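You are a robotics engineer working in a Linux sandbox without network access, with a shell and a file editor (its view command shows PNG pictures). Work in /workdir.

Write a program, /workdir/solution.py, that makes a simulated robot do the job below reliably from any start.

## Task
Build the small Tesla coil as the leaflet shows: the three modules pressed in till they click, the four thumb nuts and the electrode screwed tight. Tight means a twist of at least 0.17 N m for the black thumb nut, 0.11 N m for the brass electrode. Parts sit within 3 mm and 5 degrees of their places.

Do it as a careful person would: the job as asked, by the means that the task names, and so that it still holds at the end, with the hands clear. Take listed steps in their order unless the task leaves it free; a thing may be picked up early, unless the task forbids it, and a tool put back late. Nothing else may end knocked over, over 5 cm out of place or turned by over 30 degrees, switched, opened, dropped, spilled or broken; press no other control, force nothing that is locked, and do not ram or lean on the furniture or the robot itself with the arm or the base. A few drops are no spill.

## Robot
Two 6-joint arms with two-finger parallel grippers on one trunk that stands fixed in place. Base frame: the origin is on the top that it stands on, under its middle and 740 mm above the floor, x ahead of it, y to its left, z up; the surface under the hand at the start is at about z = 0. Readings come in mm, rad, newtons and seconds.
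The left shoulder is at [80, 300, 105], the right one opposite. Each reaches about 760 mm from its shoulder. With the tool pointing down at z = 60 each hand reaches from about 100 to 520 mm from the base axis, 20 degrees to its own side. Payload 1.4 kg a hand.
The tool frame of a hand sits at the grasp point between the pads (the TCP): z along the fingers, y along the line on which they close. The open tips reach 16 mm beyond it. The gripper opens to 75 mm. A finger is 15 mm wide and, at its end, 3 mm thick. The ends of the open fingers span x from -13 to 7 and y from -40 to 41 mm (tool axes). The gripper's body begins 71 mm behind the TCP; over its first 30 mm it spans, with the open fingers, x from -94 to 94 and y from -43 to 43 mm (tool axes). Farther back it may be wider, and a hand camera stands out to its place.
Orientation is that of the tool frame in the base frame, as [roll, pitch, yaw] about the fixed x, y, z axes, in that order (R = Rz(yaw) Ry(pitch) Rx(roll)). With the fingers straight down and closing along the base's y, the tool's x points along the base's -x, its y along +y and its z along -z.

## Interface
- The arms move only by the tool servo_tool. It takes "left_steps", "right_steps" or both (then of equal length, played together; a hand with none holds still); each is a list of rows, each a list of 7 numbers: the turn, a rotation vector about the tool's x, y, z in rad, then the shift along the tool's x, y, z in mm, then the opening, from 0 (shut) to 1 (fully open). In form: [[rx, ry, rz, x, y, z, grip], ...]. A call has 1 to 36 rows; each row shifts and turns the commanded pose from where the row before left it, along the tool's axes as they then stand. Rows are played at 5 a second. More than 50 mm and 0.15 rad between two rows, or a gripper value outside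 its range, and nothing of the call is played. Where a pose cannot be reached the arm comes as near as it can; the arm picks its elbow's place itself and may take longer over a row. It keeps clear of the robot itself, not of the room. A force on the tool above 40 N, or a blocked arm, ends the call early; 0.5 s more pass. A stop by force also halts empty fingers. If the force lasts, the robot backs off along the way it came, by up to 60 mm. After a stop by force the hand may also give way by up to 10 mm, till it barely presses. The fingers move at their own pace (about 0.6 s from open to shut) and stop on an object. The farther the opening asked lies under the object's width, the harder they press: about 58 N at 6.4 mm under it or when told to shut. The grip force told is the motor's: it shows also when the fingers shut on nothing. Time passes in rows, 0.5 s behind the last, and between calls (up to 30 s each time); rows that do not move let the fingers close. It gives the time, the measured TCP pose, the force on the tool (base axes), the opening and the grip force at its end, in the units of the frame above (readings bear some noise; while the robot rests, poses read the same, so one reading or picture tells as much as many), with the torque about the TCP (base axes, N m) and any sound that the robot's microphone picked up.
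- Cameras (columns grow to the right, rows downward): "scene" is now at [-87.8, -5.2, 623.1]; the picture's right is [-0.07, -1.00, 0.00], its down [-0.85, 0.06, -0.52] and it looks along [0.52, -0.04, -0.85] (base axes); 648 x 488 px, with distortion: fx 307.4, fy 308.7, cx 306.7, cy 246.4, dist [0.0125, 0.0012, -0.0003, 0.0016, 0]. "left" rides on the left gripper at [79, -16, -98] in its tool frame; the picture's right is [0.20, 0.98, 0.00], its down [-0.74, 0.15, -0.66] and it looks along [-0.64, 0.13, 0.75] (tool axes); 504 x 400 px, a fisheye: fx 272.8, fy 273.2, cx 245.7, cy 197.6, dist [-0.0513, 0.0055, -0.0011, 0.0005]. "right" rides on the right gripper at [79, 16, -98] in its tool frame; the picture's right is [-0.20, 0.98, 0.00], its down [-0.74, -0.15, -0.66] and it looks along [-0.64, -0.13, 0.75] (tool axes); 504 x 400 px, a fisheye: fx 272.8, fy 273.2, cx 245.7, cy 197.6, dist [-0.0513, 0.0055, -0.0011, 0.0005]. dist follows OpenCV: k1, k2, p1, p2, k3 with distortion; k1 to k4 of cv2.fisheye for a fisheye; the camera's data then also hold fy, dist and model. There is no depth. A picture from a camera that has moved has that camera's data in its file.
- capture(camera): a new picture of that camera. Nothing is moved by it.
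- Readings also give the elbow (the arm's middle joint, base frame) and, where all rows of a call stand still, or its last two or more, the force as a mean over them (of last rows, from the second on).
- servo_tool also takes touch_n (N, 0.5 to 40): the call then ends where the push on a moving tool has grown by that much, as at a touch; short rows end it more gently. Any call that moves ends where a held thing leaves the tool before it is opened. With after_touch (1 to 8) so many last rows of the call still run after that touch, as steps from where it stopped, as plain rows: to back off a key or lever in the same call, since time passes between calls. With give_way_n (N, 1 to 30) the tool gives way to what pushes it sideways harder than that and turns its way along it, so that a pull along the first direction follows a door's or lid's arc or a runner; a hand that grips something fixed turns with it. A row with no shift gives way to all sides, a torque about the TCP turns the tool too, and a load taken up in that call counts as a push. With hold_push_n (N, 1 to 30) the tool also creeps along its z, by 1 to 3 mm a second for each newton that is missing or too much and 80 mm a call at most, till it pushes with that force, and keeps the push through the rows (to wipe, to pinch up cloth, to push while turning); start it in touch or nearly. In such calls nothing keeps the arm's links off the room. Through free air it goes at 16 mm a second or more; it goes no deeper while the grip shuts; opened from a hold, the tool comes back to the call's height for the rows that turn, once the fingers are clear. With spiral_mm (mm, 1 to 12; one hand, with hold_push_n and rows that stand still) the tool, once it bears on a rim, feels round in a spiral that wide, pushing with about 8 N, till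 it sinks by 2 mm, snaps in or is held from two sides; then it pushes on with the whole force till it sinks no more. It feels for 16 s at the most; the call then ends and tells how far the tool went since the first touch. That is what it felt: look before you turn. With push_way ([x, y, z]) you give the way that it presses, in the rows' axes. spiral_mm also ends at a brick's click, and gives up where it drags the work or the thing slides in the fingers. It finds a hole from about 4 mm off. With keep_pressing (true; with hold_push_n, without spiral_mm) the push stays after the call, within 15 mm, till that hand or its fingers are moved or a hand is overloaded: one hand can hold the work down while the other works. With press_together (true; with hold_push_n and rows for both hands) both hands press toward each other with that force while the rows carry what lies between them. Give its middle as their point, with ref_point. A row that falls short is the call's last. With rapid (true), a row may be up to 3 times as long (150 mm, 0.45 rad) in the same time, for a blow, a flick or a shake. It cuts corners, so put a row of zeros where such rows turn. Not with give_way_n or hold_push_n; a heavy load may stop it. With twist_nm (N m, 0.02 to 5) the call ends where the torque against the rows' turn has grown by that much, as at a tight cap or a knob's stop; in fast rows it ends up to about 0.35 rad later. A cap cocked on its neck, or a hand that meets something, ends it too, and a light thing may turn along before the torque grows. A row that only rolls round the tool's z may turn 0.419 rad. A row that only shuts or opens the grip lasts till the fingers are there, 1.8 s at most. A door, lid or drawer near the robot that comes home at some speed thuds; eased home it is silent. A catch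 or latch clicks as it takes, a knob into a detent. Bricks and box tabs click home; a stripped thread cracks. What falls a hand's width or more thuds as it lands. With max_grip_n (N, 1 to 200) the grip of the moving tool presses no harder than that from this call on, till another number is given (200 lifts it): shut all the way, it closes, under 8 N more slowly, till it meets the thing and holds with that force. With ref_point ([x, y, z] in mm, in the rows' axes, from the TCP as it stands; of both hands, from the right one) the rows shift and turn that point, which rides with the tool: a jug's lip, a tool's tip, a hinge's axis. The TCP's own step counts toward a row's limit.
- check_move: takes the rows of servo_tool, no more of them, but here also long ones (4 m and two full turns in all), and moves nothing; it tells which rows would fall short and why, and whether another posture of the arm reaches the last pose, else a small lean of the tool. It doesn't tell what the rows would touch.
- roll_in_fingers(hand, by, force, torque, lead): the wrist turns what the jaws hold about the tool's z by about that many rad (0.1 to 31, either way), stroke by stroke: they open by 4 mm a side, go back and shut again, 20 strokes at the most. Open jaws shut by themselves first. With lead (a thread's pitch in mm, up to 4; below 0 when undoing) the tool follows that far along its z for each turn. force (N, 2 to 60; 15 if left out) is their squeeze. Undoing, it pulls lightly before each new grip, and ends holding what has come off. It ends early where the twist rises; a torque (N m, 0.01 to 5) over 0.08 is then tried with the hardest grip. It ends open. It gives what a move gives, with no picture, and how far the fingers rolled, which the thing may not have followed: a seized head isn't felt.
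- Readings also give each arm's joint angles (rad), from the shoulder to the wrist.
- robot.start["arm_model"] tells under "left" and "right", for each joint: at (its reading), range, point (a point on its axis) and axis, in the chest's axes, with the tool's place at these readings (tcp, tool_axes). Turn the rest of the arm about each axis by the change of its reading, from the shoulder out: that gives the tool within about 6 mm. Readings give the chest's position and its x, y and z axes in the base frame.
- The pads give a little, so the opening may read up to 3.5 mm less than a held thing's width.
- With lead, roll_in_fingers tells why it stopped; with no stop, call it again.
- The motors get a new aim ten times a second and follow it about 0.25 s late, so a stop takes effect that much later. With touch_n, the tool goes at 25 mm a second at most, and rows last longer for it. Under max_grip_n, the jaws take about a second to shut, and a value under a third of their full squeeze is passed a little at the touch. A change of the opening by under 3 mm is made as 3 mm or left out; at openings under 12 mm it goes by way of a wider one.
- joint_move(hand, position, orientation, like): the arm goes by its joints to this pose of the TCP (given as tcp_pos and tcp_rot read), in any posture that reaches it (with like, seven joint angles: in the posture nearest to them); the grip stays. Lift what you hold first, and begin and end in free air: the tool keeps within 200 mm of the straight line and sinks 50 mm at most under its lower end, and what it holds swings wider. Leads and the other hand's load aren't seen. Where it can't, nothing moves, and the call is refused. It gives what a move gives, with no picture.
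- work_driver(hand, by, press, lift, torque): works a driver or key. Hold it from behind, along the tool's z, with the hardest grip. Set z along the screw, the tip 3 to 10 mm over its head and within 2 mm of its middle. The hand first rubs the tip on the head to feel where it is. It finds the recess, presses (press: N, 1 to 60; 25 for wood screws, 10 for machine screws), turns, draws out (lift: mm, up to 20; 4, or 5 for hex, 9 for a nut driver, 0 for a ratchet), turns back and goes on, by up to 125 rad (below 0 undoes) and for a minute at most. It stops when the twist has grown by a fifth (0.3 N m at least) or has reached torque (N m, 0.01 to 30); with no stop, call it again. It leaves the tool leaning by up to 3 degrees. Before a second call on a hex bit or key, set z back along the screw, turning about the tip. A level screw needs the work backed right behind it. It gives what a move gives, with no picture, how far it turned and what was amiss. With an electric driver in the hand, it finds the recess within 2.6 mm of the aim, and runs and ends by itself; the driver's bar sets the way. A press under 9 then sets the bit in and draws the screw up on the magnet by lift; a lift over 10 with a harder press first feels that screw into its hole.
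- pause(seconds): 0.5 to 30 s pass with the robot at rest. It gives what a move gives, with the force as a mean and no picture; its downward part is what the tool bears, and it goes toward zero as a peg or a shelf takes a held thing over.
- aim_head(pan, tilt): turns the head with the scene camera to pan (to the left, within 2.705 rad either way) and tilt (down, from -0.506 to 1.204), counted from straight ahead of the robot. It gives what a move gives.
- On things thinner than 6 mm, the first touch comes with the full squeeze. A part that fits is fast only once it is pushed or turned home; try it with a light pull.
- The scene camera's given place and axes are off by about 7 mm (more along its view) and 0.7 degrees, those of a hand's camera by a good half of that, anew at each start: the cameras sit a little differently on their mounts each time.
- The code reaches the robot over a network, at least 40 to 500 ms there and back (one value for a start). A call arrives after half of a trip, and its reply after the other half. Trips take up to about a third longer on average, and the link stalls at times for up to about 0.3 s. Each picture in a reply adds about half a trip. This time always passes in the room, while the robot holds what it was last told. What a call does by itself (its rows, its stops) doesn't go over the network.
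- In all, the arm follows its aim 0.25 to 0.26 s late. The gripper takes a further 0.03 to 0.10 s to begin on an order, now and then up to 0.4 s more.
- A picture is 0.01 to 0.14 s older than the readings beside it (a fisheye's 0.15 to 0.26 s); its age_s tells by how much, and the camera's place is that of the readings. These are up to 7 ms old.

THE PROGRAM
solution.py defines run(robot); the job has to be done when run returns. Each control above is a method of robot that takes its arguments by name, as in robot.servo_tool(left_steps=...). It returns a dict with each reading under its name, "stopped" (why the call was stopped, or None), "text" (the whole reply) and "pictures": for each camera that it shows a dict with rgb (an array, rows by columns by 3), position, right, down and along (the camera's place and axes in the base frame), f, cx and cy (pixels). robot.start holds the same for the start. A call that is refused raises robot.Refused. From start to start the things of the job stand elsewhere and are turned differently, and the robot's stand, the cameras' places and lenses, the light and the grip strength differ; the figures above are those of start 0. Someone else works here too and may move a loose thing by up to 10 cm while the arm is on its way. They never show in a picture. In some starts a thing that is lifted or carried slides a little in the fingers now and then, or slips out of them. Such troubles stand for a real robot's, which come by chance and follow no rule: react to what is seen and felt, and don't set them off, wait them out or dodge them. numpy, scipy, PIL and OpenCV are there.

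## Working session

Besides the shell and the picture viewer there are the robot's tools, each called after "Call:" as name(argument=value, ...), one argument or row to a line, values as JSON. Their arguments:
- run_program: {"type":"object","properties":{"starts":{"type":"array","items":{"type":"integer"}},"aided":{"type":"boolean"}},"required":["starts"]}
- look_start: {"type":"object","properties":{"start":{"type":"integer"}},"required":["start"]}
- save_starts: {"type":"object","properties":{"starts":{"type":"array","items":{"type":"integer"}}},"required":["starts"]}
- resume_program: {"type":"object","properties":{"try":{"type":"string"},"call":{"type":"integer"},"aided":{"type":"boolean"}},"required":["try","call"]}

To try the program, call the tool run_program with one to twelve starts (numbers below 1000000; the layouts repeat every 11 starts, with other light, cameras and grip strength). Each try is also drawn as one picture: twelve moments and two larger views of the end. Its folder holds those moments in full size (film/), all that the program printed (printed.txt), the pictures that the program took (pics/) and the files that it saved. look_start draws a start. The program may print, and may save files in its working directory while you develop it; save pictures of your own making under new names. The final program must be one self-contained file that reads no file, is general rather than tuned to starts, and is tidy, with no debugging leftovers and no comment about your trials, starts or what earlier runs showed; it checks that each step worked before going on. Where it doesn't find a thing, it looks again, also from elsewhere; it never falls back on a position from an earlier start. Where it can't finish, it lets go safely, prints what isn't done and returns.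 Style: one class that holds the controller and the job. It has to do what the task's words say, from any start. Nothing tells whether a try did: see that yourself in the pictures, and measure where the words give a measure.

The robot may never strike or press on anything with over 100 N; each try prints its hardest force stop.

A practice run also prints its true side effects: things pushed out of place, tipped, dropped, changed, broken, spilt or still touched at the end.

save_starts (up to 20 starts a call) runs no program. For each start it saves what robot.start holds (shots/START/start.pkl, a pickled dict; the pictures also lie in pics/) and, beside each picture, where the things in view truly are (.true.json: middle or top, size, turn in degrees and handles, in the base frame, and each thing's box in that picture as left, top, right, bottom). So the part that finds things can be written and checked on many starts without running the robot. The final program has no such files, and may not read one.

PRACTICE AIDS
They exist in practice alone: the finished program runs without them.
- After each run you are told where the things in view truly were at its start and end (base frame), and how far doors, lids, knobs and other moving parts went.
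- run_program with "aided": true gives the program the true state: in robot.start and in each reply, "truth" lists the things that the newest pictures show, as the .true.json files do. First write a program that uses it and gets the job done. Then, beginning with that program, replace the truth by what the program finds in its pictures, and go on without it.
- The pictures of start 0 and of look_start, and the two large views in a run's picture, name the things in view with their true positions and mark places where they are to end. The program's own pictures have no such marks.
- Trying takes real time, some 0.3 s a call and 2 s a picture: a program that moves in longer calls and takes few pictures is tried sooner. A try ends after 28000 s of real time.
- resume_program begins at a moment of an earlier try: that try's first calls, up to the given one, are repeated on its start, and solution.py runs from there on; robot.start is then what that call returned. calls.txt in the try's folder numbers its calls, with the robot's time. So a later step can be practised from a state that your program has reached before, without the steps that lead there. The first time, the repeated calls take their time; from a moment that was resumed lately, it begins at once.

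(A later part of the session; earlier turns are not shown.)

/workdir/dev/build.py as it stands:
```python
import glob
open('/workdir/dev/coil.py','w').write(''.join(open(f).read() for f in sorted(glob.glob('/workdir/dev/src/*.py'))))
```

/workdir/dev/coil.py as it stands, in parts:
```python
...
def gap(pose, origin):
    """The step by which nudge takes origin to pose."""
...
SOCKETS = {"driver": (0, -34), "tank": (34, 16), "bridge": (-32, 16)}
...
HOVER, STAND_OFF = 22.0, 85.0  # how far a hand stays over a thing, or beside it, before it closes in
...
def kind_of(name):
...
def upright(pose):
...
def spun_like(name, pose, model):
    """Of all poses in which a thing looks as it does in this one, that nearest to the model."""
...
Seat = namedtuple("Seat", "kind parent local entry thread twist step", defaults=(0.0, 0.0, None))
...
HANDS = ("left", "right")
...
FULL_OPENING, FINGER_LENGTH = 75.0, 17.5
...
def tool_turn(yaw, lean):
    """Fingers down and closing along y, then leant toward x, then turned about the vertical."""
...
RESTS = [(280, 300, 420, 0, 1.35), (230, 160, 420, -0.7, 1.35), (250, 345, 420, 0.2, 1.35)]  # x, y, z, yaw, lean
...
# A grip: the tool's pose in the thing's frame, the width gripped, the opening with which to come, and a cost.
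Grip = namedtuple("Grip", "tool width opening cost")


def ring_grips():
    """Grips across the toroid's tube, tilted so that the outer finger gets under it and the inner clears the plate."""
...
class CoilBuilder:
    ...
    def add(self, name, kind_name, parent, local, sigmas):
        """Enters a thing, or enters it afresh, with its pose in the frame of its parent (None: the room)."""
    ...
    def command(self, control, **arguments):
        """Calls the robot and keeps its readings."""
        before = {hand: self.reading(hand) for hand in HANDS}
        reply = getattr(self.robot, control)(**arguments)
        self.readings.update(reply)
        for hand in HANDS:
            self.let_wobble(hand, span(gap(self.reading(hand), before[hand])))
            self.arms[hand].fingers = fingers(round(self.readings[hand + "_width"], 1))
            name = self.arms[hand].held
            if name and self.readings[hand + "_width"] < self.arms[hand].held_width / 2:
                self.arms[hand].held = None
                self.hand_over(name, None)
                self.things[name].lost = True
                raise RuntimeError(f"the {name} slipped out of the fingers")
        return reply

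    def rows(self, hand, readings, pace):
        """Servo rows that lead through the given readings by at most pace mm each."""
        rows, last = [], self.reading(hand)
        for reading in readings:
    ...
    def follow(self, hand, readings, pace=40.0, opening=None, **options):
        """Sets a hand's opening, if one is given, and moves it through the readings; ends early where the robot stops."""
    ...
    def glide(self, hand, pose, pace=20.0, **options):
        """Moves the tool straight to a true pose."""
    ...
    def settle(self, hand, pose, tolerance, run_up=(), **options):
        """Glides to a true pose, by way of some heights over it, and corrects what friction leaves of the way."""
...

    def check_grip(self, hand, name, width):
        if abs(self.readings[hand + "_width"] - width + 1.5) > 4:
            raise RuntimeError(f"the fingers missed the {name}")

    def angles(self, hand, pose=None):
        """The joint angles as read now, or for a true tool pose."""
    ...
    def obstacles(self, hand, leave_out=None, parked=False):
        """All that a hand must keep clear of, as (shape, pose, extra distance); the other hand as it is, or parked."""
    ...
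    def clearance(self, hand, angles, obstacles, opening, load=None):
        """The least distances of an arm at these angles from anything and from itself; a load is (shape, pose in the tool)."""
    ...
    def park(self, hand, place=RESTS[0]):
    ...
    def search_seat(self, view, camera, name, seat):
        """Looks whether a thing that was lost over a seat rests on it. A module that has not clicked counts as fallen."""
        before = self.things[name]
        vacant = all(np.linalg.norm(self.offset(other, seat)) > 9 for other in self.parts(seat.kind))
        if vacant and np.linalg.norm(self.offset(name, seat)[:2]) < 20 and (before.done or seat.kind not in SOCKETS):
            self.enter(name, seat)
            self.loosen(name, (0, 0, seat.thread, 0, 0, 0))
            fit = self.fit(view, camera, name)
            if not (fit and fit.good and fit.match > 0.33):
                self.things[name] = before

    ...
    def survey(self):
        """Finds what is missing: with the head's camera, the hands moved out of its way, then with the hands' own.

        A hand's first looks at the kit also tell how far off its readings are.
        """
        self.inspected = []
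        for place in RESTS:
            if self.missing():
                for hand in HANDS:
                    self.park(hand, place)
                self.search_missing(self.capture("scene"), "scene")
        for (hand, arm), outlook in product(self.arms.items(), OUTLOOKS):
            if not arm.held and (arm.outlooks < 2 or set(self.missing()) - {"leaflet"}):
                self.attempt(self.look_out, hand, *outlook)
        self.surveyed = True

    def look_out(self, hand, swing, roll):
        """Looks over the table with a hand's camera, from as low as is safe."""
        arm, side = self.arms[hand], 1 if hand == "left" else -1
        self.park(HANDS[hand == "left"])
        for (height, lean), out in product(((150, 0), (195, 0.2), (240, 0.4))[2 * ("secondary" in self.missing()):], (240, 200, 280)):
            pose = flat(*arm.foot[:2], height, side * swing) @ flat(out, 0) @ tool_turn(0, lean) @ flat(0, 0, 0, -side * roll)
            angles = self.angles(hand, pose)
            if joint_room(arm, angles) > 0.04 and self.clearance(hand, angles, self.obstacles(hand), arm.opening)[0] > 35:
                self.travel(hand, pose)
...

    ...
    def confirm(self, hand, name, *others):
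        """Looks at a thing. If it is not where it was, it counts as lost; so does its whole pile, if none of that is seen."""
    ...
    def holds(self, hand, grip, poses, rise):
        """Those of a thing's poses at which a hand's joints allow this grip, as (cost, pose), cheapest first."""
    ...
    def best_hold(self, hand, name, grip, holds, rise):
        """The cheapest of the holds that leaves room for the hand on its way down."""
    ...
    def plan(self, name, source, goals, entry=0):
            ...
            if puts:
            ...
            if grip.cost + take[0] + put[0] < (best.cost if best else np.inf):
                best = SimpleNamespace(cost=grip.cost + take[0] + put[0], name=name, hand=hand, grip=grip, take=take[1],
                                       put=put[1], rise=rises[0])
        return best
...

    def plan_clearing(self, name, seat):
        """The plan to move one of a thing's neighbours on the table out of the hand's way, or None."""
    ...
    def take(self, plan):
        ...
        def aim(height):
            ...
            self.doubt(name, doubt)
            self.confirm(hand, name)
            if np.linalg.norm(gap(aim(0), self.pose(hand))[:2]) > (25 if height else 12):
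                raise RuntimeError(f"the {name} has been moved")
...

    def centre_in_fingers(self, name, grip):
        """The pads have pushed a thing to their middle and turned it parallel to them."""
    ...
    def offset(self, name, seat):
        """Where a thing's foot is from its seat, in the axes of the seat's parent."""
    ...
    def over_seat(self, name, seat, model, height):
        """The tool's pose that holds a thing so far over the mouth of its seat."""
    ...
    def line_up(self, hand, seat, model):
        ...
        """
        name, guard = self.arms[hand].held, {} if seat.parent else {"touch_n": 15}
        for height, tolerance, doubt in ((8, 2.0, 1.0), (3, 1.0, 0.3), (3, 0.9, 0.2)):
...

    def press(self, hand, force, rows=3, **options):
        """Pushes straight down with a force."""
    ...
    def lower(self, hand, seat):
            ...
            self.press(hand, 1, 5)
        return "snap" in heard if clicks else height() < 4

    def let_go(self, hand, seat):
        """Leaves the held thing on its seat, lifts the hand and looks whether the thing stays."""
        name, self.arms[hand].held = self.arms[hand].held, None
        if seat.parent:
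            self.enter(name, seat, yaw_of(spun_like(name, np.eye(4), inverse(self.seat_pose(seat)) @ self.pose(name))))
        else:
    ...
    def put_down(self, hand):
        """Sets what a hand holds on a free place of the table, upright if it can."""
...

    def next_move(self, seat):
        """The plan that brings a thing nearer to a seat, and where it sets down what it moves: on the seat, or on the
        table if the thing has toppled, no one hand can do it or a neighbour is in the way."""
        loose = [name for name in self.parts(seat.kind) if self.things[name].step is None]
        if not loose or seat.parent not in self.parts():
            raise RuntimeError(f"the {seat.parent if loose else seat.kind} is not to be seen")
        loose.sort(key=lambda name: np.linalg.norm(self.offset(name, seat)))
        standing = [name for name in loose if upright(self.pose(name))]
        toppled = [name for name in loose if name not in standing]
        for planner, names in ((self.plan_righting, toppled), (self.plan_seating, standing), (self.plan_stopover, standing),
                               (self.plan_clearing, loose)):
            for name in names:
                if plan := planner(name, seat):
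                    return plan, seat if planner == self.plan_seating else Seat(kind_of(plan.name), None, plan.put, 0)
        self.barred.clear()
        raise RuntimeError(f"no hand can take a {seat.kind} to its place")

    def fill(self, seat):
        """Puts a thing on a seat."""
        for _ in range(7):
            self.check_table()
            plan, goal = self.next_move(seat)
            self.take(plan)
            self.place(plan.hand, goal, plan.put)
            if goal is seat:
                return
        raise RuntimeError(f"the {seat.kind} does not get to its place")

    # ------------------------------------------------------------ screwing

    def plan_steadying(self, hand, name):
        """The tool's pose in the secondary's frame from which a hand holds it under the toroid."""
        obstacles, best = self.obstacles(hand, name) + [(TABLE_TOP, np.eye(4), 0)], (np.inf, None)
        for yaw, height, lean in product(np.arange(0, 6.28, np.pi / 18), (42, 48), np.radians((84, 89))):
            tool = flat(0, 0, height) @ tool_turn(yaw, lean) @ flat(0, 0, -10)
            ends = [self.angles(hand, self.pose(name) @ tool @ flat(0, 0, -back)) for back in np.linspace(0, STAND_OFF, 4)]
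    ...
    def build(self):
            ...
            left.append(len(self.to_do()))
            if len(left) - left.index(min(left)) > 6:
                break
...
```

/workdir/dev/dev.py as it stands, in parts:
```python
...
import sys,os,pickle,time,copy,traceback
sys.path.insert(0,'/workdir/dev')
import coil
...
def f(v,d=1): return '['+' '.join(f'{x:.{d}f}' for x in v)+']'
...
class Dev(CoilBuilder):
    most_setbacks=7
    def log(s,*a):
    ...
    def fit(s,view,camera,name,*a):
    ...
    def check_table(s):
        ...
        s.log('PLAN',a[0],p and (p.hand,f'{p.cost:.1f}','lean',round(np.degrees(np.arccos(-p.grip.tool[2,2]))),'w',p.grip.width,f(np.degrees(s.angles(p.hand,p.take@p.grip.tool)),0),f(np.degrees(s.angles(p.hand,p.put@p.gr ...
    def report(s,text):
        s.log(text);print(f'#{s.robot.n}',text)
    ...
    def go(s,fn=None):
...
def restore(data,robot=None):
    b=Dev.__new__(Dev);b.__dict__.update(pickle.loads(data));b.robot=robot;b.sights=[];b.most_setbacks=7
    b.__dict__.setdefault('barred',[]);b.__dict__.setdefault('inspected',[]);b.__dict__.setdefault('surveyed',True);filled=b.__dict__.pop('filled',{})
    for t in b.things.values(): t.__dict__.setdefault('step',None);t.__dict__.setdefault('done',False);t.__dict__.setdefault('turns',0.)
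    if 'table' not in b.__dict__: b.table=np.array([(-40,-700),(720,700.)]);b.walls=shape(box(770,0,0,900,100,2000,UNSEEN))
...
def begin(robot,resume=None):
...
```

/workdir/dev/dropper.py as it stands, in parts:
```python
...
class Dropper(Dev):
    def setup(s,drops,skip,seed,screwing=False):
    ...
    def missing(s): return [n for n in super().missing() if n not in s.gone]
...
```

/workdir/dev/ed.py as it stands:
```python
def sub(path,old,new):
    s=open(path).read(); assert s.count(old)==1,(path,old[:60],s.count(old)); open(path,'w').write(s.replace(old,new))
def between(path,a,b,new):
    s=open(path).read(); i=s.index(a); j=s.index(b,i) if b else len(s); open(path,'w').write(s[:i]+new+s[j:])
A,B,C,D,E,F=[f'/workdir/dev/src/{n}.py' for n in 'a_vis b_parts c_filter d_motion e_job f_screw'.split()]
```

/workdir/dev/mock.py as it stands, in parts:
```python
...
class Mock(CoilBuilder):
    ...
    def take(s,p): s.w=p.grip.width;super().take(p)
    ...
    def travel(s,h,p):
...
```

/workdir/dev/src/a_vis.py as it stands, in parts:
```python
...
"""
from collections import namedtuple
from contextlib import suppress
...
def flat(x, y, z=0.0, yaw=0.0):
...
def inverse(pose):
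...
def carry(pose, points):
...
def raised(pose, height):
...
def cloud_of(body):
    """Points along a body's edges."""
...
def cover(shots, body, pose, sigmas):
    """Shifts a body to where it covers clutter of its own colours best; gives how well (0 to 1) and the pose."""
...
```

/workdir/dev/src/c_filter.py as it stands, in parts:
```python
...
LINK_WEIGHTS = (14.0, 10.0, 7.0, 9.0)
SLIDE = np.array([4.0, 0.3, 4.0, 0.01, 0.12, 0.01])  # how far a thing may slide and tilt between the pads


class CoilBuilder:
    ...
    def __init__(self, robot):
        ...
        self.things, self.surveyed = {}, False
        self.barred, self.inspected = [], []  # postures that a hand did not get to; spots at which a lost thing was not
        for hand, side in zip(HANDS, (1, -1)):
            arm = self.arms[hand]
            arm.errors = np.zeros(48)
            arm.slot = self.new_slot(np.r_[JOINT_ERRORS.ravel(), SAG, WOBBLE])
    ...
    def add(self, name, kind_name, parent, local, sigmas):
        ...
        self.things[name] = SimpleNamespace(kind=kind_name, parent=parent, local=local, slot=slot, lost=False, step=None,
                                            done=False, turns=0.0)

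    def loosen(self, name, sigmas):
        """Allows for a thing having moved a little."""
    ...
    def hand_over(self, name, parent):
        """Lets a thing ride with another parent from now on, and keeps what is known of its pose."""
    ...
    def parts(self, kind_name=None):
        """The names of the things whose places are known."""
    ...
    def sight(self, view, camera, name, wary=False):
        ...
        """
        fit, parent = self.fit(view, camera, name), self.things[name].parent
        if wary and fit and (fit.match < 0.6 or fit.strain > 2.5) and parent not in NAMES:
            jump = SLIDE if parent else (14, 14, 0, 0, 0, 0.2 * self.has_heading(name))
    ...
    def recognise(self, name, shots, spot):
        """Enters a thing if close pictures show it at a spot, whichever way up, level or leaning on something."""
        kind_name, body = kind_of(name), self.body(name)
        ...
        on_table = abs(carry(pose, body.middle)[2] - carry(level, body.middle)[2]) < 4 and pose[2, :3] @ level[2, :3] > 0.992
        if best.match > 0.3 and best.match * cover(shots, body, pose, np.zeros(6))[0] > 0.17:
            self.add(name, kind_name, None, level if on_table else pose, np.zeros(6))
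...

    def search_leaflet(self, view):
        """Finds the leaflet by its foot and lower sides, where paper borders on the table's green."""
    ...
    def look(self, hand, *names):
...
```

View /workdir/v/a.png

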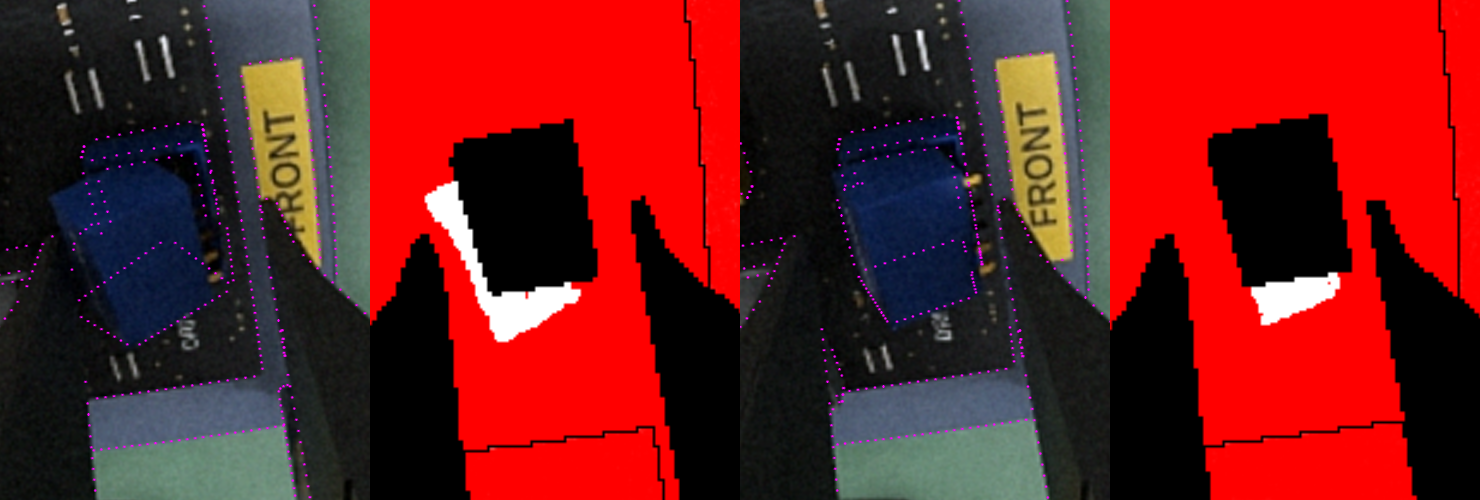

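```bash
cd /workdir; for r in runs/0*; do [ -f $r/log.txt ] || continue; case $r in runs/029*|runs/031*) continue;; esac; grep -H -B3 "slipped\|left the tool" $r/log.txt | grep -v LOOK | cut -c1-250; done | head -50
```

```text
runs/015_start1/log.txt-#184 t406 ===== back
runs/015_start1/log.txt-#185 t408 servo r 1 {'max_grip_n': 15} d [-2.8 -5.9 -1.0][-1.6 0.7 -0.4] miss [-2.8 -5.9 -1.0] F [-6 0 6] M [0.09 -0.07 -0.03] w 20.1 g 9.2 
runs/015_start1/log.txt-#186 t408 shut tcp [-2.7 -9.0 18.5] F [-6 0 6] M [0.09 -0.07 -0.03] w 20.1 9.2   t 408.1 ([314.0, -108.0, 78.0], 21.0, 72.0, 0, -91.0)
runs/015_start1/log.txt:#187 t411 servo r 32 {'twist_nm': 0.12, 'hold_push_n': 2} d [5.5 13.2 0.2][0.9 4.8 -43.1] miss [-5.5 20.4 -3.5] F [-2 1 3] M [-0.03 -0.03 -0.04] w 0.0 g 30.1 {'stopped': 'stopped in row 8 (right hand): the held thing left the 
runs/015_start1/log.txt:#188 t411 turn tcp [-16.0 -5.3 18.7] F [-2 1 3] M [-0.03 -0.03 -0.04] w 0.0 30.1  stopped in row 8 (right hand): the held thing left the tool; the commanded pose is now the measured one t 411.0 ([314.0, -108.0, 78.0], -13.0, 7
runs/017_start1/log.txt-#240 t483 servo r 3  d [1.1 1.2 0.1][0.2 0.2 -7.7] miss [1.1 1.2 0.1] F [-1 -2 -1] M [0.08 0.13 0.18] w 22.6 g 51.9 
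runs/017_start1/log.txt-#241 t484 servo r 3  d [1.3 0.2 0.1][-0.0 0.4 -5.3] miss [1.3 0.2 0.1] F [-0 -3 0] M [-0.11 0.01 0.30] w 22.0 g 52.3 
runs/017_start1/log.txt-#242 t486 servo r 3  d [1.4 -0.2 -0.1][0.1 0.1 -4.9] miss [1.4 -0.2 -0.1] F [1 -1 0] M [0.07 0.15 0.41] w 22.0 g 52.3 
runs/017_start1/log.txt:#244 t488 servo r 3  d [8.8 6.3 -0.3][1.4 -1.9 -7.9] miss [8.8 6.3 -0.3] F [1 0 0] M [-0.01 -0.03 -0.01] w 0.0 g 40.1 {'stopped': 'stopped in row 3 (right hand): the held thing left the tool; the commanded pose is now the meas
runs/020_start1/log.txt-#214 t431 servo r 2 {'touch_n': 15} d [0.8 -0.4 -19.7][0.1 -0.3 0.9] miss [0.1 -0.4 -0.3] F [0 0 2] M [0.02 0.08 -0.04] w 49.6 g 0.1 
runs/020_start1/log.txt-#216 t432 servo r 1 {'max_grip_n': 200} d [5.4 0.0 3.5][0.1 -1.4 0.2] miss [5.4 0.0 3.5] F [-2 0 3] M [-0.05 0.02 -0.03] w 23.2 g 52.1 
runs/020_start1/log.txt:#217 t433 Setback: the toroid slipped out of the fingers.
--
runs/020_start1/log.txt-#237 t462 servo r 1  d [0.0 1.5 0.6][0.6 -0.7 0.2] miss [0.2 0.1 0.2] F [2 1 2] M [-0.02 0.08 -0.03] w 24.5 g 52.0 
runs/020_start1/log.txt-#238 t465 servo r 10 {'hold_push_n': 4} d [5.4 4.1 -2.3][1.1 -1.7 -0.0] miss [5.4 4.1 -2.3] F [1 -1 6] M [0.07 0.10 0.03] w 24.2 g 49.4 
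runs/020_start1/log.txt:#239 t474 Setback: the toroid slipped out of the fingers.
runs/028_start2/log.txt-#510 t1085 servo r 1 {'max_grip_n': 200} d [-1.7 -0.1 -0.2][-0.2 0.4 0.4] miss [-1.7 -0.1 -0.2] F [-2 1 8] M [0.10 0.04 -0.01] w 20.2 g 55.9 
runs/028_start2/log.txt-#511 t1086 servo r 2  d [0.8 -1.7 30.7][-0.1 -0.5 -0.4] miss [1.0 -1.4 -1.8] F [-1 2 -3] M [-0.08 -0.01 -0.02] w 20.2 g 56.4 
runs/028_start2/log.txt:#512 t1089 servo r 27  d [131.3 51.2 108.1][-3.0 -3.7 45.4] miss [-12.9 -316.1 -98.6] F [-2 0 -3] M [0.02 -0.02 -0.05] w 0.0 g 43.5 {'stopped': 'stopped in row 10 (right hand): the held thing left the tool; the commanded pose 
runs/028_start2/log.txt:#512 t1089 Setback: the collar slipped out of the fingers.
runs/028_start3/log.txt-#73 t157 servo r 1 {'touch_n': 15} d [0.5 -1.2 -0.6][-0.1 -0.0 -0.2] miss [-0.2 -0.0 -0.1] F [0 1 1] M [-0.02 0.00 -0.01] w 52.0 g 0.1 
runs/028_start3/log.txt-#74 t158 servo r 1 {'max_grip_n': 200} d [-0.3 0.0 0.0][-0.1 -0.0 0.0] miss [-0.3 0.0 0.0] F [0 -0 -0] M [-0.02 -0.01 -0.01] w 29.4 g 52.9 
runs/028_start3/log.txt-#75 t159 servo r 2  d [0.7 -2.5 37.7][-0.0 0.1 0.1] miss [0.4 -2.4 -1.3] F [-0 -0 -2] M [0.03 0.00 0.02] w 29.4 g 52.8 
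runs/028_start3/log.txt:#76 t163 servo r 17  d [148.8 -15.9 144.8][16.9 -14.9 -14.6] miss [-53.5 32.3 131.4] F [1 0 0] M [-0.03 0.00 -0.02] w 0.0 g 25.8 {'stopped': 'stopped in row 8 (right hand): the held thing left the tool; the commanded pose is n
runs/028_start3/log.txt:#76 t163 Setback: the bridge slipped out of the fingers.
runs/032_start26/log.txt-#43 t99 servo l 4  d [1.7 1.1 0.0][-0.1 -0.0 0.1] miss [1.3 0.2 0.3] F [0 -0 1] M [0.05 -0.02 0.03] w 18.9 g 54.2 
runs/032_start26/log.txt-#44 t100 servo l 4  d [-1.4 -0.7 -1.6][-0.5 0.2 0.1] miss [-0.1 -0.5 -1.3] F [1 -1 1] M [0.06 0.00 -0.01] w 18.9 g 54.1 
runs/032_start26/log.txt:#46 t104 servo l 4  d [1.2 -2.0 5.9][-1.0 -0.4 0.2] miss [0.9 -3.1 4.3] F [-0 -1 2] M [-0.06 -0.09 -0.01] w 0.0 g 41.7 {'stopped': 'stopped in row 4 (left hand): the held thing left the tool; the commanded pose is now the mea
runs/032_start26/log.txt:#46 t104 Setback: the driver slipped out of the fingers.
```

```bash
cd /workdir; cat > /tmp/e1.py <<'EOF'
import sys; sys.path.insert(0,'/workdir/dev')
from ed import *
sub(A,'from collections import namedtuple','from collections import Counter, namedtuple')
sub(C,'''slide and tilt between the pads
''','''slide and tilt between the pads
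CLEAR, FAINT = 0.17, 0.05  # the certainties from which a fallen thing's pose is known, and only its place
''')
sub(C,'''        self.barred, self.inspected = [], []  # postures that a hand did not get to; spots at which a lost thing was not
''','''        self.barred, self.inspected = [], []  # postures that a hand did not get to; spots at which a lost thing was sought
        self.misses = Counter()  # how often in a row a hand went for a thing in vain
''')
sub(C,'''done=False, turns=0.0)''','''done=False, turns=0.0, certainty=1.0)''')
sub(C,'''        fit, parent = self.fit(view, camera, name), self.things[name].parent
''','''        fit, parent = self.fit(view, camera, name) if self.things[name].certainty > CLEAR else None, self.things[name].parent
''')
sub(C,'''        """Enters a thing if close pictures show it at a spot, whichever way up, level or leaning on something."""''',
'''        """Enters how close pictures show a thing at a spot: any way up, level or leaning. It is found if that is clear."""''')
between(C,'        if best.match > 0.3 and best.match * cover','    def search_leaflet','''        certainty = best.match * cover(shots, body, pose, np.zeros(6))[0] * (1 if best.match > 0.3 else 0.5)
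        if certainty > self.things[name].certainty:
            self.add(name, kind_name, None, level if on_table else pose, np.zeros(6))
            self.loosen(name, (0, 0, 0.3, 0.005, 0.005, 0) if on_table else (0, 0, 1.5, 0.04, 0.04, 0))
            self.doubt(name, 3)
            self.things[name].certainty, self.things[name].lost = certainty, certainty <= CLEAR

''')
sub(E,'''        self.inspected = []
        for place in RESTS:''','''        self.inspected = []
        for name in self.missing():
            self.things[name].certainty = 0.0
        for place in RESTS:''')
sub(E,'''        self.surveyed = True
''','''        for name in self.missing():
            self.things[name].lost = self.things[name].certainty < FAINT
        self.surveyed = True
''')
sub(E,'''    def plan_clearing(''','''    def plan_fishing(self, name, _seat):
        """The plan to pinch a thing from above, as deep as its surroundings allow, however it lies; or None."""
        pose, body, rise = self.pose(name), self.body(name), 2.5 * HOVER
        points, (x, y, z) = carry(pose, cloud_of(body)), carry(pose, body.middle)
        for tips in np.linspace(max(z - 5, points[:, 2].max() - 25), points[:, 2].max() - 5, 5):
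            plans = []
            for hand, yaw, lean in product(HANDS, np.arange(0, 6.28, np.pi / 12), (0, 0.35)):
                tool = flat(x, y, tips) @ tool_turn(yaw, lean) @ flat(0, 0, -FINGER_LENGTH)
                width = np.ptp(points @ tool[:3, 1]) + 8
                grip = Grip(inverse(pose) @ tool, width, min(width + 22, FULL_OPENING), width / 5 + lean)
                cost = grip.cost + self.best_hold(hand, name, grip, self.holds(hand, grip, [pose] * int(width < 68), rise), rise)[0]
                if cost < np.inf and self.clearance(hand, self.angles(hand, tool), self.obstacles(hand, name, True), 8)[0] > 2:
                    plans.append(Plan(cost, name, hand, grip, pose, None, rise))
            if plans:
                return min(plans, key=lambda plan: plan.cost)
        return None

    def plan_clearing(''')
sub(E,'''                best = SimpleNamespace(cost=grip.cost + take[0] + put[0], name=name, hand=hand, grip=grip, take=take[1],
                                       put=put[1], rise=rises[0])''','''                best = Plan(grip.cost + take[0] + put[0], name, hand, grip, take[1], put[1], rises[0])''')
sub(B,'''Grip = namedtuple("Grip", "tool width opening cost")
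''','''Grip = namedtuple("Grip", "tool width opening cost")
# A plan: a thing's poses where it is taken and put (None: anywhere), and the height from which the hand comes down to it.
Plan = namedtuple("Plan", "cost name hand grip take put rise")
''')
between(E,'        self.park(HANDS[hand == "left"])\n        arm.opening = grip.opening','    def centre_in_fingers','''        thing, blind = self.things[name], plan.put is None
        thing.certainty *= not blind
        self.misses[name] += 1
        self.park(HANDS[hand == "left"])
        arm.opening = grip.opening
        self.travel(hand, aim(plan.rise))
        for height, tolerance, doubt in ((plan.rise - HOVER + 8, 2.5, 3.0), (0, 1.8, 1.0), (0, 1.2, 0.5)):
            self.doubt(name, doubt)
            self.confirm(hand, name)
            if np.linalg.norm(gap(aim(0), self.pose(hand))[:2]) > (25 if height else 12):
                raise RuntimeError(f"the {name} has been moved")
            self.settle(hand, aim(height), tolerance, touch_n=15)
        thing.local = thing.local @ inverse(self.pose(name)) @ spun_like(name, self.pose(name), plan.take)
        self.follow(hand, [], opening=0, max_grip_n=25 if blind else 200)
        thing.lost = True  # unless the fingers have it
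        self.check_grip(hand, name, grip.width, grip.width - 9.5 if blind else 4)
        thing.lost, self.misses[name], arm.held, arm.held_width = False, 0, name, self.readings[hand + "_width"] + 1.5
        self.hand_over(name, hand)
        self.centre_in_fingers(name, grip)
        self.glide(hand, raised(self.pose(hand), plan.rise))

''')
sub(D,'''    def check_grip(self, hand, name, width):
        if abs(self.readings[hand + "_width"] - width + 1.5) > 4:''','''    def check_grip(self, hand, name, width, tolerance=4.0):
        if abs(self.readings[hand + "_width"] - width + 1.5) > tolerance:''')
between(E,'        name, guard = self.arms[hand].held','    def press(','''        name = self.arms[hand].held
        for height, tolerance, doubt in ((8, 2.0, 1.0), (3, 1.0, 0.3), (3, 0.9, 0.2)) if seat.parent else ((15, 2.5, 1.0),):
            self.loosen(name, doubt * np.array((1, 0.3, 1, 0.003, 0.02, 0.003)))
            if seat.parent:
                self.doubt(seat.parent, doubt)
                self.confirm(hand, seat.parent, name)
            else:
                self.look(hand, name)
            self.settle(hand, self.over_seat(name, seat, model, height), tolerance, run_up=(7, 6, 3))

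''')
sub(E,'''        return "snap" in heard if clicks else height() < 4''','''        return "snap" in heard if clicks else height() < (4 if self.things[name].certainty > CLEAR else 20)''')
sub(E,'''        name, self.arms[hand].held = self.arms[hand].held, None
        if seat.parent:''','''        name, self.arms[hand].held = self.arms[hand].held, None
        unclear = self.things[name].certainty <= CLEAR
        if seat.parent:''')
sub(E,'''        self.confirm(hand, name)
        if seat.parent and self.offset(name, seat)[2] > seat.thread + 3.5:''','''        if unclear:
            self.things[name].lost = True
            return self.survey()
        self.confirm(hand, name)
        if seat.parent and self.offset(name, seat)[2] > seat.thread + 3.5:''')
between(E,'    def next_move(self','','''    def next_move(self, seat):
        """The plan that brings a thing nearer to a seat, and whether it gets there. It goes to the table first if its pose
        is not clear, if it has toppled or if no one hand can do it; so may a neighbour that is in the way."""
        loose = [name for name in self.parts(seat.kind) if self.things[name].step is None]
        if not loose or seat.parent not in self.parts():
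            raise RuntimeError(f"the {seat.parent if loose else seat.kind} is not to be seen")
        loose.sort(key=lambda name: np.linalg.norm(self.offset(name, seat)))
        clear = [name for name in loose if self.things[name].certainty > CLEAR]
        doubtful = [name for name in loose if name not in clear or self.misses[name] > 2 and not self.things[name].parent]
        standing = [name for name in clear if upright(self.pose(name))]
        toppled = [name for name in clear if name not in standing]
        for planner, names in ((self.plan_fishing, doubtful), (self.plan_righting, toppled), (self.plan_seating, standing),
                               (self.plan_stopover, standing), (self.plan_clearing, loose), (self.plan_fishing, clear)):
            for name in names:
                if plan := planner(name, seat):
                    return plan, planner == self.plan_seating
        self.barred.clear()
        for name in loose:
            self.things[name].lost = True
        raise RuntimeError(f"no hand can take a {seat.kind} to its place")

    def fill(self, seat):
        """Puts a thing on a seat."""
        for _ in range(7):
            self.check_table()
            plan, seating = self.next_move(seat)
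            self.take(plan)
            if seating:
                return self.place(plan.hand, seat, plan.put)
            if plan.put is None:
                self.put_down(plan.hand)
            else:
                self.place(plan.hand, Seat(kind_of(plan.name), None, plan.put, 0), plan.put)
        raise RuntimeError(f"the {seat.kind} does not get to its place")
''')
sub(F,'left.index(min(left)) > 6','left.index(min(left)) > 8')
s=open('/workdir/dev/dev.py').read()
s=s.replace("t.__dict__.setdefault('turns',0.)","t.__dict__.setdefault('turns',0.);t.__dict__.setdefault('certainty',1.)")
s=s.replace("b.__dict__.setdefault('barred',[]);","b.__dict__.setdefault('barred',[]);b.__dict__.setdefault('misses',Counter());")
s=s.replace("    def report(s,text):","""    def plan_fishing(s,*a):
        t=time.time();p=super().plan_fishing(*a);s.log('FISH',a[0],p and (p.hand,f'{p.cost:.1f}',f'w{p.grip.width:.0f}',f((p.take@p.grip.tool)[:3,3])),f'{time.time()-t:.1f}s');return p
    def recognise(s,name,shots,spot):
        super().recognise(name,shots,spot);t=s.things[name];s.log('RECOGNISE',name,f(spot,0),f'{t.certainty:.2f}',f(carry(s.pose(name),s.body(name).middle),0),f(s.pose(name)[2,:3],2))
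    def report(s,text):""",1)
s=s.replace("most_setbacks=7","most_setbacks=12")
open('/workdir/dev/dev.py','w').write(s)
EOF
python3 /tmp/e1.py; python3 dev/build.py; cat dev/dropper.py; cat dev/mock.py | head -80
```

```text
"""Harness: lets chosen things fall on their way (by opening the fingers) and leaves the rest to the program."""
from dev import *
import re
class Dropper(Dev):
    def setup(s,drops,skip,seed,screwing=False):
        s.drops,s.skip,s.seed,s.fails,s.gone,s.screwing,s.most_setbacks=set(drops),set(skip),seed,{},set(),screwing,99
    def to_do(s): return [x for x in super().to_do() if x.step not in s.skip]
    def missing(s): return [n for n in super().missing() if n not in s.gone]
    def screw(s,seat):
        if s.screwing: return super().screw(seat)
        s.things[s.on_seat(seat)].done=True
    def report(s,t):
        super().report(t)
        if t.startswith('Setback') and s.to_do() and sys._getframe(1).f_locals.get('action')==s.advance:
            k=s.to_do()[0].step;s.fails[k]=s.fails.get(k,0)+1
            if s.fails[k]>=4:
                s.skip.add(k);s.gone|=set(s.missing());s.log('GIVE UP',k);print('GIVE UP',k)
                if k in(3,4,5,6,7,13): s.skip|={7,8,9,10,11,12,13,14,15,16} if k<8 else {14,15,16}
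    def command(s,control,**a):
        for h in HANDS:
            rows=a.get(h+'_steps');n=s.arms[h].held;todo=s.to_do()
            if rows and n and todo and todo[0].step in s.drops and sys._getframe(2).f_code.co_name=='travel' and len(rows)>4:
                s.drops.remove(todo[0].step);k=int(np.clip(np.random.default_rng([s.seed,todo[0].step]).integers(4,12),2,len(rows)-3))
                rows=[list(r) for r in rows[:k+2]]+[[0.]*6+[0.]]
                for r in rows[k:k+2]: r[6]=min(1,(s.readings[h+'_width']+12)/75)
                rows.insert(k+2,[0.]*6+[rows[k][6]]);a[h+'_steps']=rows;s.log('DROP',n,'row',k)
        return super().command(control,**a)
    def recognise(s,name,shots,spot):
        t=time.time();super().recognise(name,shots,spot)
        s.log('RECOG',name,f(spot,0),'lost' if s.things[name].lost else (f(carry(s.pose(name),s.body(name).middle),0),'z',f(s.pose(name)[:3,2],2)),f'{time.time()-t:.0f}s','TRUE',[(t[0],t[2].get('tilt')) for t in truth(s,kind_of(name))])
def start_number(): return int(re.search(r'start(\d+)',os.getcwd()).group(1))
"""Flow test on the true layouts with an ideal robot and no pictures."""
import sys; sys.path.insert(0,'/workdir/dev')
from layouts import *
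class Refused(Exception): pass
class Mock(CoilBuilder):
    def capture(s,c): s.n+=1;s.t+=1.3;s.pics+=1
    def study(s,v,c,*names): return {n:True for n in names}
    def check_table(s): s.capture(0)
    def search_missing(s,v,c): pass
    def raise_hands(s): pass
    def place(s,h,seat,m): s.seat=seat;s.out.append(seat.kind[:3]+h[0].upper()+('' if seat.parent else '*'));super().place(h,seat,m)
    def take(s,p): s.w=p.grip.width;super().take(p)
    def steady(s,h,n): w=s.w;s.w=37.5;s.dump('steady',h,n);super().steady(h,n);s.w=w;s.out.append(f(np.degrees(s.angles(h)),0))
    def turn_tight(s,n,seat,p): s.w=p.grip.width;s.cur=(n,seat);s.out.append(f'{p.hand[0]}{np.degrees(p.spins[0]-p.spins[-1]):.0f}');super().turn_tight(n,seat,p)
    def report(s,t):
        s.out.append('\n   '+t)
        if t.startswith('Setback'):
            s.left-=1
            if s.left<0: raise Cap()
    def dump(s,tag,*a):
        d={k:v for k,v in s.__dict__.items() if k not in('robot',)};pickle.dump((d,a),open(f'/tmp/st/{s.k}_{s.n}_{tag}.pkl','wb'));s.out.append(f'<{s.k}_{s.n}_{tag}>')
    def travel(s,h,p):
        t=time.time()
        try: super().travel(h,p)
        except RuntimeError: s.dump('travel',h,p);raise
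        if time.time()-t>4: s.out.append(f'(travel {time.time()-t:.0f}s)')
    def plan_stopover(s,n,seat):
        t=time.time();r=super().plan_stopover(n,seat)
        if not r: s.dump('plan',n,seat)
        if time.time()-t>4: s.out.append(f'(stop {time.time()-t:.0f}s)')
        return r
    def plan_righting(s,n,seat):
        t=time.time();p=super().plan_righting(n,seat)
        if not p: s.dump('right',n,seat)
        else:
            L=lambda T:f'{np.degrees(np.arccos(-T[2,2]))*-np.sign(T[2,0]):.0f}'
            s.out.append(f'[{time.time()-t:.0f}s c{p.cost:.1f} w{p.grip.width:.0f} {L(p.take@p.grip.tool)}>{L(p.put@p.grip.tool)} z{p.put[2,2]:.0f}]')
        return p
    def servo(s,**a):
        s.n+=1;r={'stopped':None}
        for h in HANDS:
            rows=a.get(h+'_steps')
            if not rows: continue
            assert len(rows)<=36
            p=s.reading(h);k=3 if a.get('rapid') else 1;s.t+=0.9+0.2*len(rows)
            for row in rows:
                assert np.linalg.norm(row[3:6])<=50*k and np.linalg.norm(row[:3])<=0.15*k,row
                p=p@frame(row[3:6],row[:3])
                if joint_room(s.arms[h],arm_angles(s.arms[h],p))<-0.01: s.out.append(f'!LIM{np.argmin(np.minimum(s.arms[h].high-arm_angles(s.arms[h],p),arm_angles(s.arms[h],p)-s.arms[h].low))+1}:{sys._getframe(4).f_code.co_name}:{np.degrees(joint_room(s.arms[h],arm_angles(s.arms[h],p))):.0f}')
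            if 'hold_push_n' in a:
                p=raised(p,-(s.offset(s.arms[h].held,s.seat)[2]-s.seat.thread));r['heard']='snap'
            if 'twist_nm' in a and s.offset(*s.cur)[2]<=0.01: r['stopped']='torque'
            r[h+'_tcp_pos']=p[:3,3];r[h+'_tcp_rot']=Rotation.from_matrix(p[:3,:3]).as_euler('xyz');r[h+'_moment']=[0,0,0]
            r[h+'_width']=rows[-1][6]*75 or (s.readings[h+'_width'] if s.arms[h].held else s.w-1.5)
        return r
def mock(k):
    b=layout(k);b.__class__=Mock;b.n=b.t=b.pics=0;b.out=[];b.k=k;b.left=0;b.robot=SimpleNamespace(servo_tool=b.servo,Refused=Refused);return b
def load(name):
    d,a=pickle.load(open(f'/tmp/st/{name}.pkl','rb'));b=Mock.__new__(Mock);b.__dict__.update(d);b.robot=SimpleNamespace(servo_tool=b.servo,Refused=Refused);return b,a
def worst(b,h,a,top=3):
    arm=b.arms[h];t=arm_links(arm,a)[-1];col,up,fo,wr=b.arm_bodies(h,a);o=HANDS[h=='left']
    mv={'fingers':(fingers(round(b.readings[h+'_width'] if arm.held else max(arm.opening,b.readings[h+'_width']))),t),'bulk':(arm.bulk,t)}
    if arm.held: mv['load']=(b.body(arm.held),t@b.things[arm.held].local)
    R=[(round(distance_between(*m,*x,60),1),km,ko) for km,m in mv.items() for ko,x in(('col',col),('up',up))];mv.update(fore=fo,wrist=wr,upper=up)
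    ob={k:(b.body(k),b.pose(k),0) for k in b.parts()+[o+' fingers'] if k!=arm.held};ob.update(mast=(MAST,np.eye(4),5),table=(TABLE_TOP,np.eye(4),0))
    ob.update({'o'+k:(*x,20) for k,x in zip(('col','up','fore','wrist','bulk'),b.arm_bodies(o)+[(b.arms[o].bulk,b.pose(o))])})
    R+=[(round(distance_between(*m,*x[:2],80)-x[2],1),km,ko) for km,m in mv.items() for ko,x in ob.items()]
    return ' '.join(f'{d}:{a}/{c}' for d,a,c in sorted(R)[:top])
if __name__=='__main__':
  for k in eval(sys.argv[1]):
    b=mock(k);t=time.time()
    with suppress(Cap): b.build()
    print(k,f'calls {b.n} pics {b.pics} sim {b.t:.0f} cpu {time.time()-t:.0f}',' '.join(b.out),flush=True)
```

```bash
cd /workdir; cat > /tmp/e1.py <<'EOF'
import sys; sys.path.insert(0,'/workdir/dev')
from ed import *
between(E,'        doubtful = [name for name in loose','            for name in names:\n                if plan := planner','''        free = [name for name in loose if self.things[name].parent is None]
        doubtful = [name for name in free if name not in clear or self.misses[name] > 2]
        standing = [name for name in clear if upright(self.pose(name))]
        toppled = [name for name in clear if name not in standing]
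        for planner, names in ((self.plan_fishing, doubtful), (self.plan_righting, toppled), (self.plan_seating, standing),
                               (self.plan_stopover, standing), (self.plan_clearing, free), (self.plan_fishing, free)):
''')
EOF
python3 /tmp/e1.py; python3 dev/build.py; cat > solution.py <<'EOF'
import sys; sys.path.insert(0,'/workdir/dev')
from dropper import *
def run(robot):
    b=begin(robot,('032_start26',49));b.__class__=Dropper;b.setup([],range(1,17),0);b.things['driver'].lost=True;b.robot.__dict__.update(minutes=16)
    b.raise_hands=lambda:None
    b.__dict__.pop('raise_hands');Dropper.raise_hands=lambda s:None
    b.go()
EOF
```

```text
(no output)
```

Call:
resume_program(
  try="032_start26",
  call=49,
)

```text
start 26: the program ran to its end; ended at 113 s after 1 calls; force stops 0; side effects: none; picture: runs/033_start26/film.png
truly, at the start (base frame, mm): coil base middle [278.0, -162.0, 41.0], turned -83.0 degrees; white insulator middle [179.0, 67.0, 34.0], turned -85.0 degrees; white insulator middle [229.0, 71.0, 34.0], turned -85.0 degrees; white insulator middle [279.0, 75.0, 34.0], turned -85.0 degrees; white insulator middle [329.0, 80.0, 34.0], turned -85.0 degrees; brown deck plate middle [222.0, -375.0, 16.0], turned -84.0 degrees; red primary coil middle [289.0, -544.0, 17.0], turned -122.0 degrees; slim secondary coil middle [408.0, -209.0, 72.0], turned -97.0 degrees; brass collar middle [213.0, -517.0, 6.0], turned -88.0 degrees; small toroid middle [474.0, -383.0, 14.0], turned -114.0 degrees; finned bridge module middle [139.0, -45.0, 17.0], turned -67.0 degrees; yellow tank capacitor middle [262.0, 6.0, 17.0], turned -85.0 degrees; blue driver module middle [401.0, -129.0, 13.0], turned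 -54.0 degrees; black thumb nut middle [402.0, 77.0, 7.0], turned -151.0 degrees; black thumb nut middle [251.0, 176.0, 7.0], turned -178.0 degrees; black thumb nut middle [358.0, 158.0, 7.0], turned 165.0 degrees
truly, at the end (base frame, mm): coil base middle [278.0, -162.0, 41.0], turned -83.0 degrees; white insulator middle [179.0, 67.0, 34.0], turned -85.0 degrees; white insulator middle [229.0, 71.0, 34.0], turned -85.0 degrees; white insulator middle [279.0, 75.0, 34.0], turned -85.0 degrees; white insulator middle [329.0, 80.0, 34.0], turned -85.0 degrees; brown deck plate middle [222.0, -375.0, 16.0], turned -84.0 degrees; red primary coil middle [289.0, -544.0, 17.0], turned -122.0 degrees; slim secondary coil middle [408.0, -209.0, 72.0], turned -97.0 degrees; brass collar middle [213.0, -517.0, 6.0], turned -88.0 degrees; small toroid middle [474.0, -383.0, 14.0], turned -114.0 degrees; finned bridge module middle [139.0, -45.0, 17.0], turned -67.0 degrees; yellow tank capacitor middle [262.0, 6.0, 17.0], turned -85.0 degrees; blue driver module middle [248.0, -165.0, 35.0], turned -80.0 degrees; black thumb nut middle [402.0, 77.0, 7.0], turned -151.0 degrees; black thumb nut middle [251.0, 176.0, 7.0], turned -178.0 degrees; black thumb nut middle [358.0, 158.0, 7.0], turned 165.0 degrees
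#50 The coil is built.
calls 50 sim 113s real 0.0min
```

```bash
cd /workdir; python3 - <<'EOF'
import sys; sys.path.insert(0,'/workdir/dev')
from ed import *
sub(E,'(before.done or seat.kind not in SOCKETS)','(before.step == seat.step or seat.kind not in SOCKETS)')
EOF
python3 dev/build.py
```

```text
(no output)
```

Call:
resume_program(
  try="032_start26",
  call=49,
)

```text
start 26: the program ran to its end; ended at 369 s after 107 calls; force stops 0; side effects: none; picture: runs/034_start26/film.png
truly, at the start (base frame, mm): coil base middle [278.0, -162.0, 41.0], turned -83.0 degrees; white insulator middle [179.0, 67.0, 34.0], turned -85.0 degrees; white insulator middle [229.0, 71.0, 34.0], turned -85.0 degrees; white insulator middle [279.0, 75.0, 34.0], turned -85.0 degrees; white insulator middle [329.0, 80.0, 34.0], turned -85.0 degrees; brown deck plate middle [222.0, -375.0, 16.0], turned -84.0 degrees; red primary coil middle [289.0, -544.0, 17.0], turned -122.0 degrees; slim secondary coil middle [408.0, -209.0, 72.0], turned -97.0 degrees; brass collar middle [213.0, -517.0, 6.0], turned -88.0 degrees; small toroid middle [474.0, -383.0, 14.0], turned -114.0 degrees; finned bridge module middle [139.0, -45.0, 17.0], turned -67.0 degrees; yellow tank capacitor middle [262.0, 6.0, 17.0], turned -85.0 degrees; blue driver module middle [401.0, -129.0, 13.0], turned -54.0 degrees; black thumb nut middle [402.0, 77.0, 7.0], turned -151.0 degrees; black thumb nut middle [251.0, 176.0, 7.0], turned -178.0 degrees; black thumb nut middle [358.0, 158.0, 7.0], turned 165.0 degrees
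truly, at the end (base frame, mm): coil base middle [278.0, -162.0, 41.0], turned -83.0 degrees; white insulator middle [179.0, 67.0, 34.0], turned -85.0 degrees; white insulator middle [229.0, 71.0, 34.0], turned -85.0 degrees; white insulator middle [279.0, 75.0, 34.0], turned -85.0 degrees; white insulator middle [329.0, 80.0, 34.0], turned -85.0 degrees; brown deck plate middle [216.0, -367.0, 16.0], turned -85.0 degrees; red primary coil middle [289.0, -544.0, 17.0], turned -122.0 degrees; slim secondary coil middle [408.0, -209.0, 72.0], turned -97.0 degrees; brass collar middle [213.0, -517.0, 6.0], turned -88.0 degrees; small toroid middle [474.0, -383.0, 14.0], turned -114.0 degrees; finned bridge module middle [139.0, -45.0, 17.0], turned -67.0 degrees; yellow tank capacitor middle [262.0, 6.0, 17.0], turned -85.0 degrees; blue driver module middle [244.0, -166.0, 31.0], turned 98.0 degrees; black thumb nut middle [402.0, 77.0, 7.0], turned -151.0 degrees; black thumb nut middle [251.0, 176.0, 7.0], turned -178.0 degrees; black thumb nut middle [358.0, 158.0, 7.0], turned 165.0 degrees
#91 Setback: the right hand met something.
#156 The coil is built.
calls 156 sim 368s real 7.6min
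```

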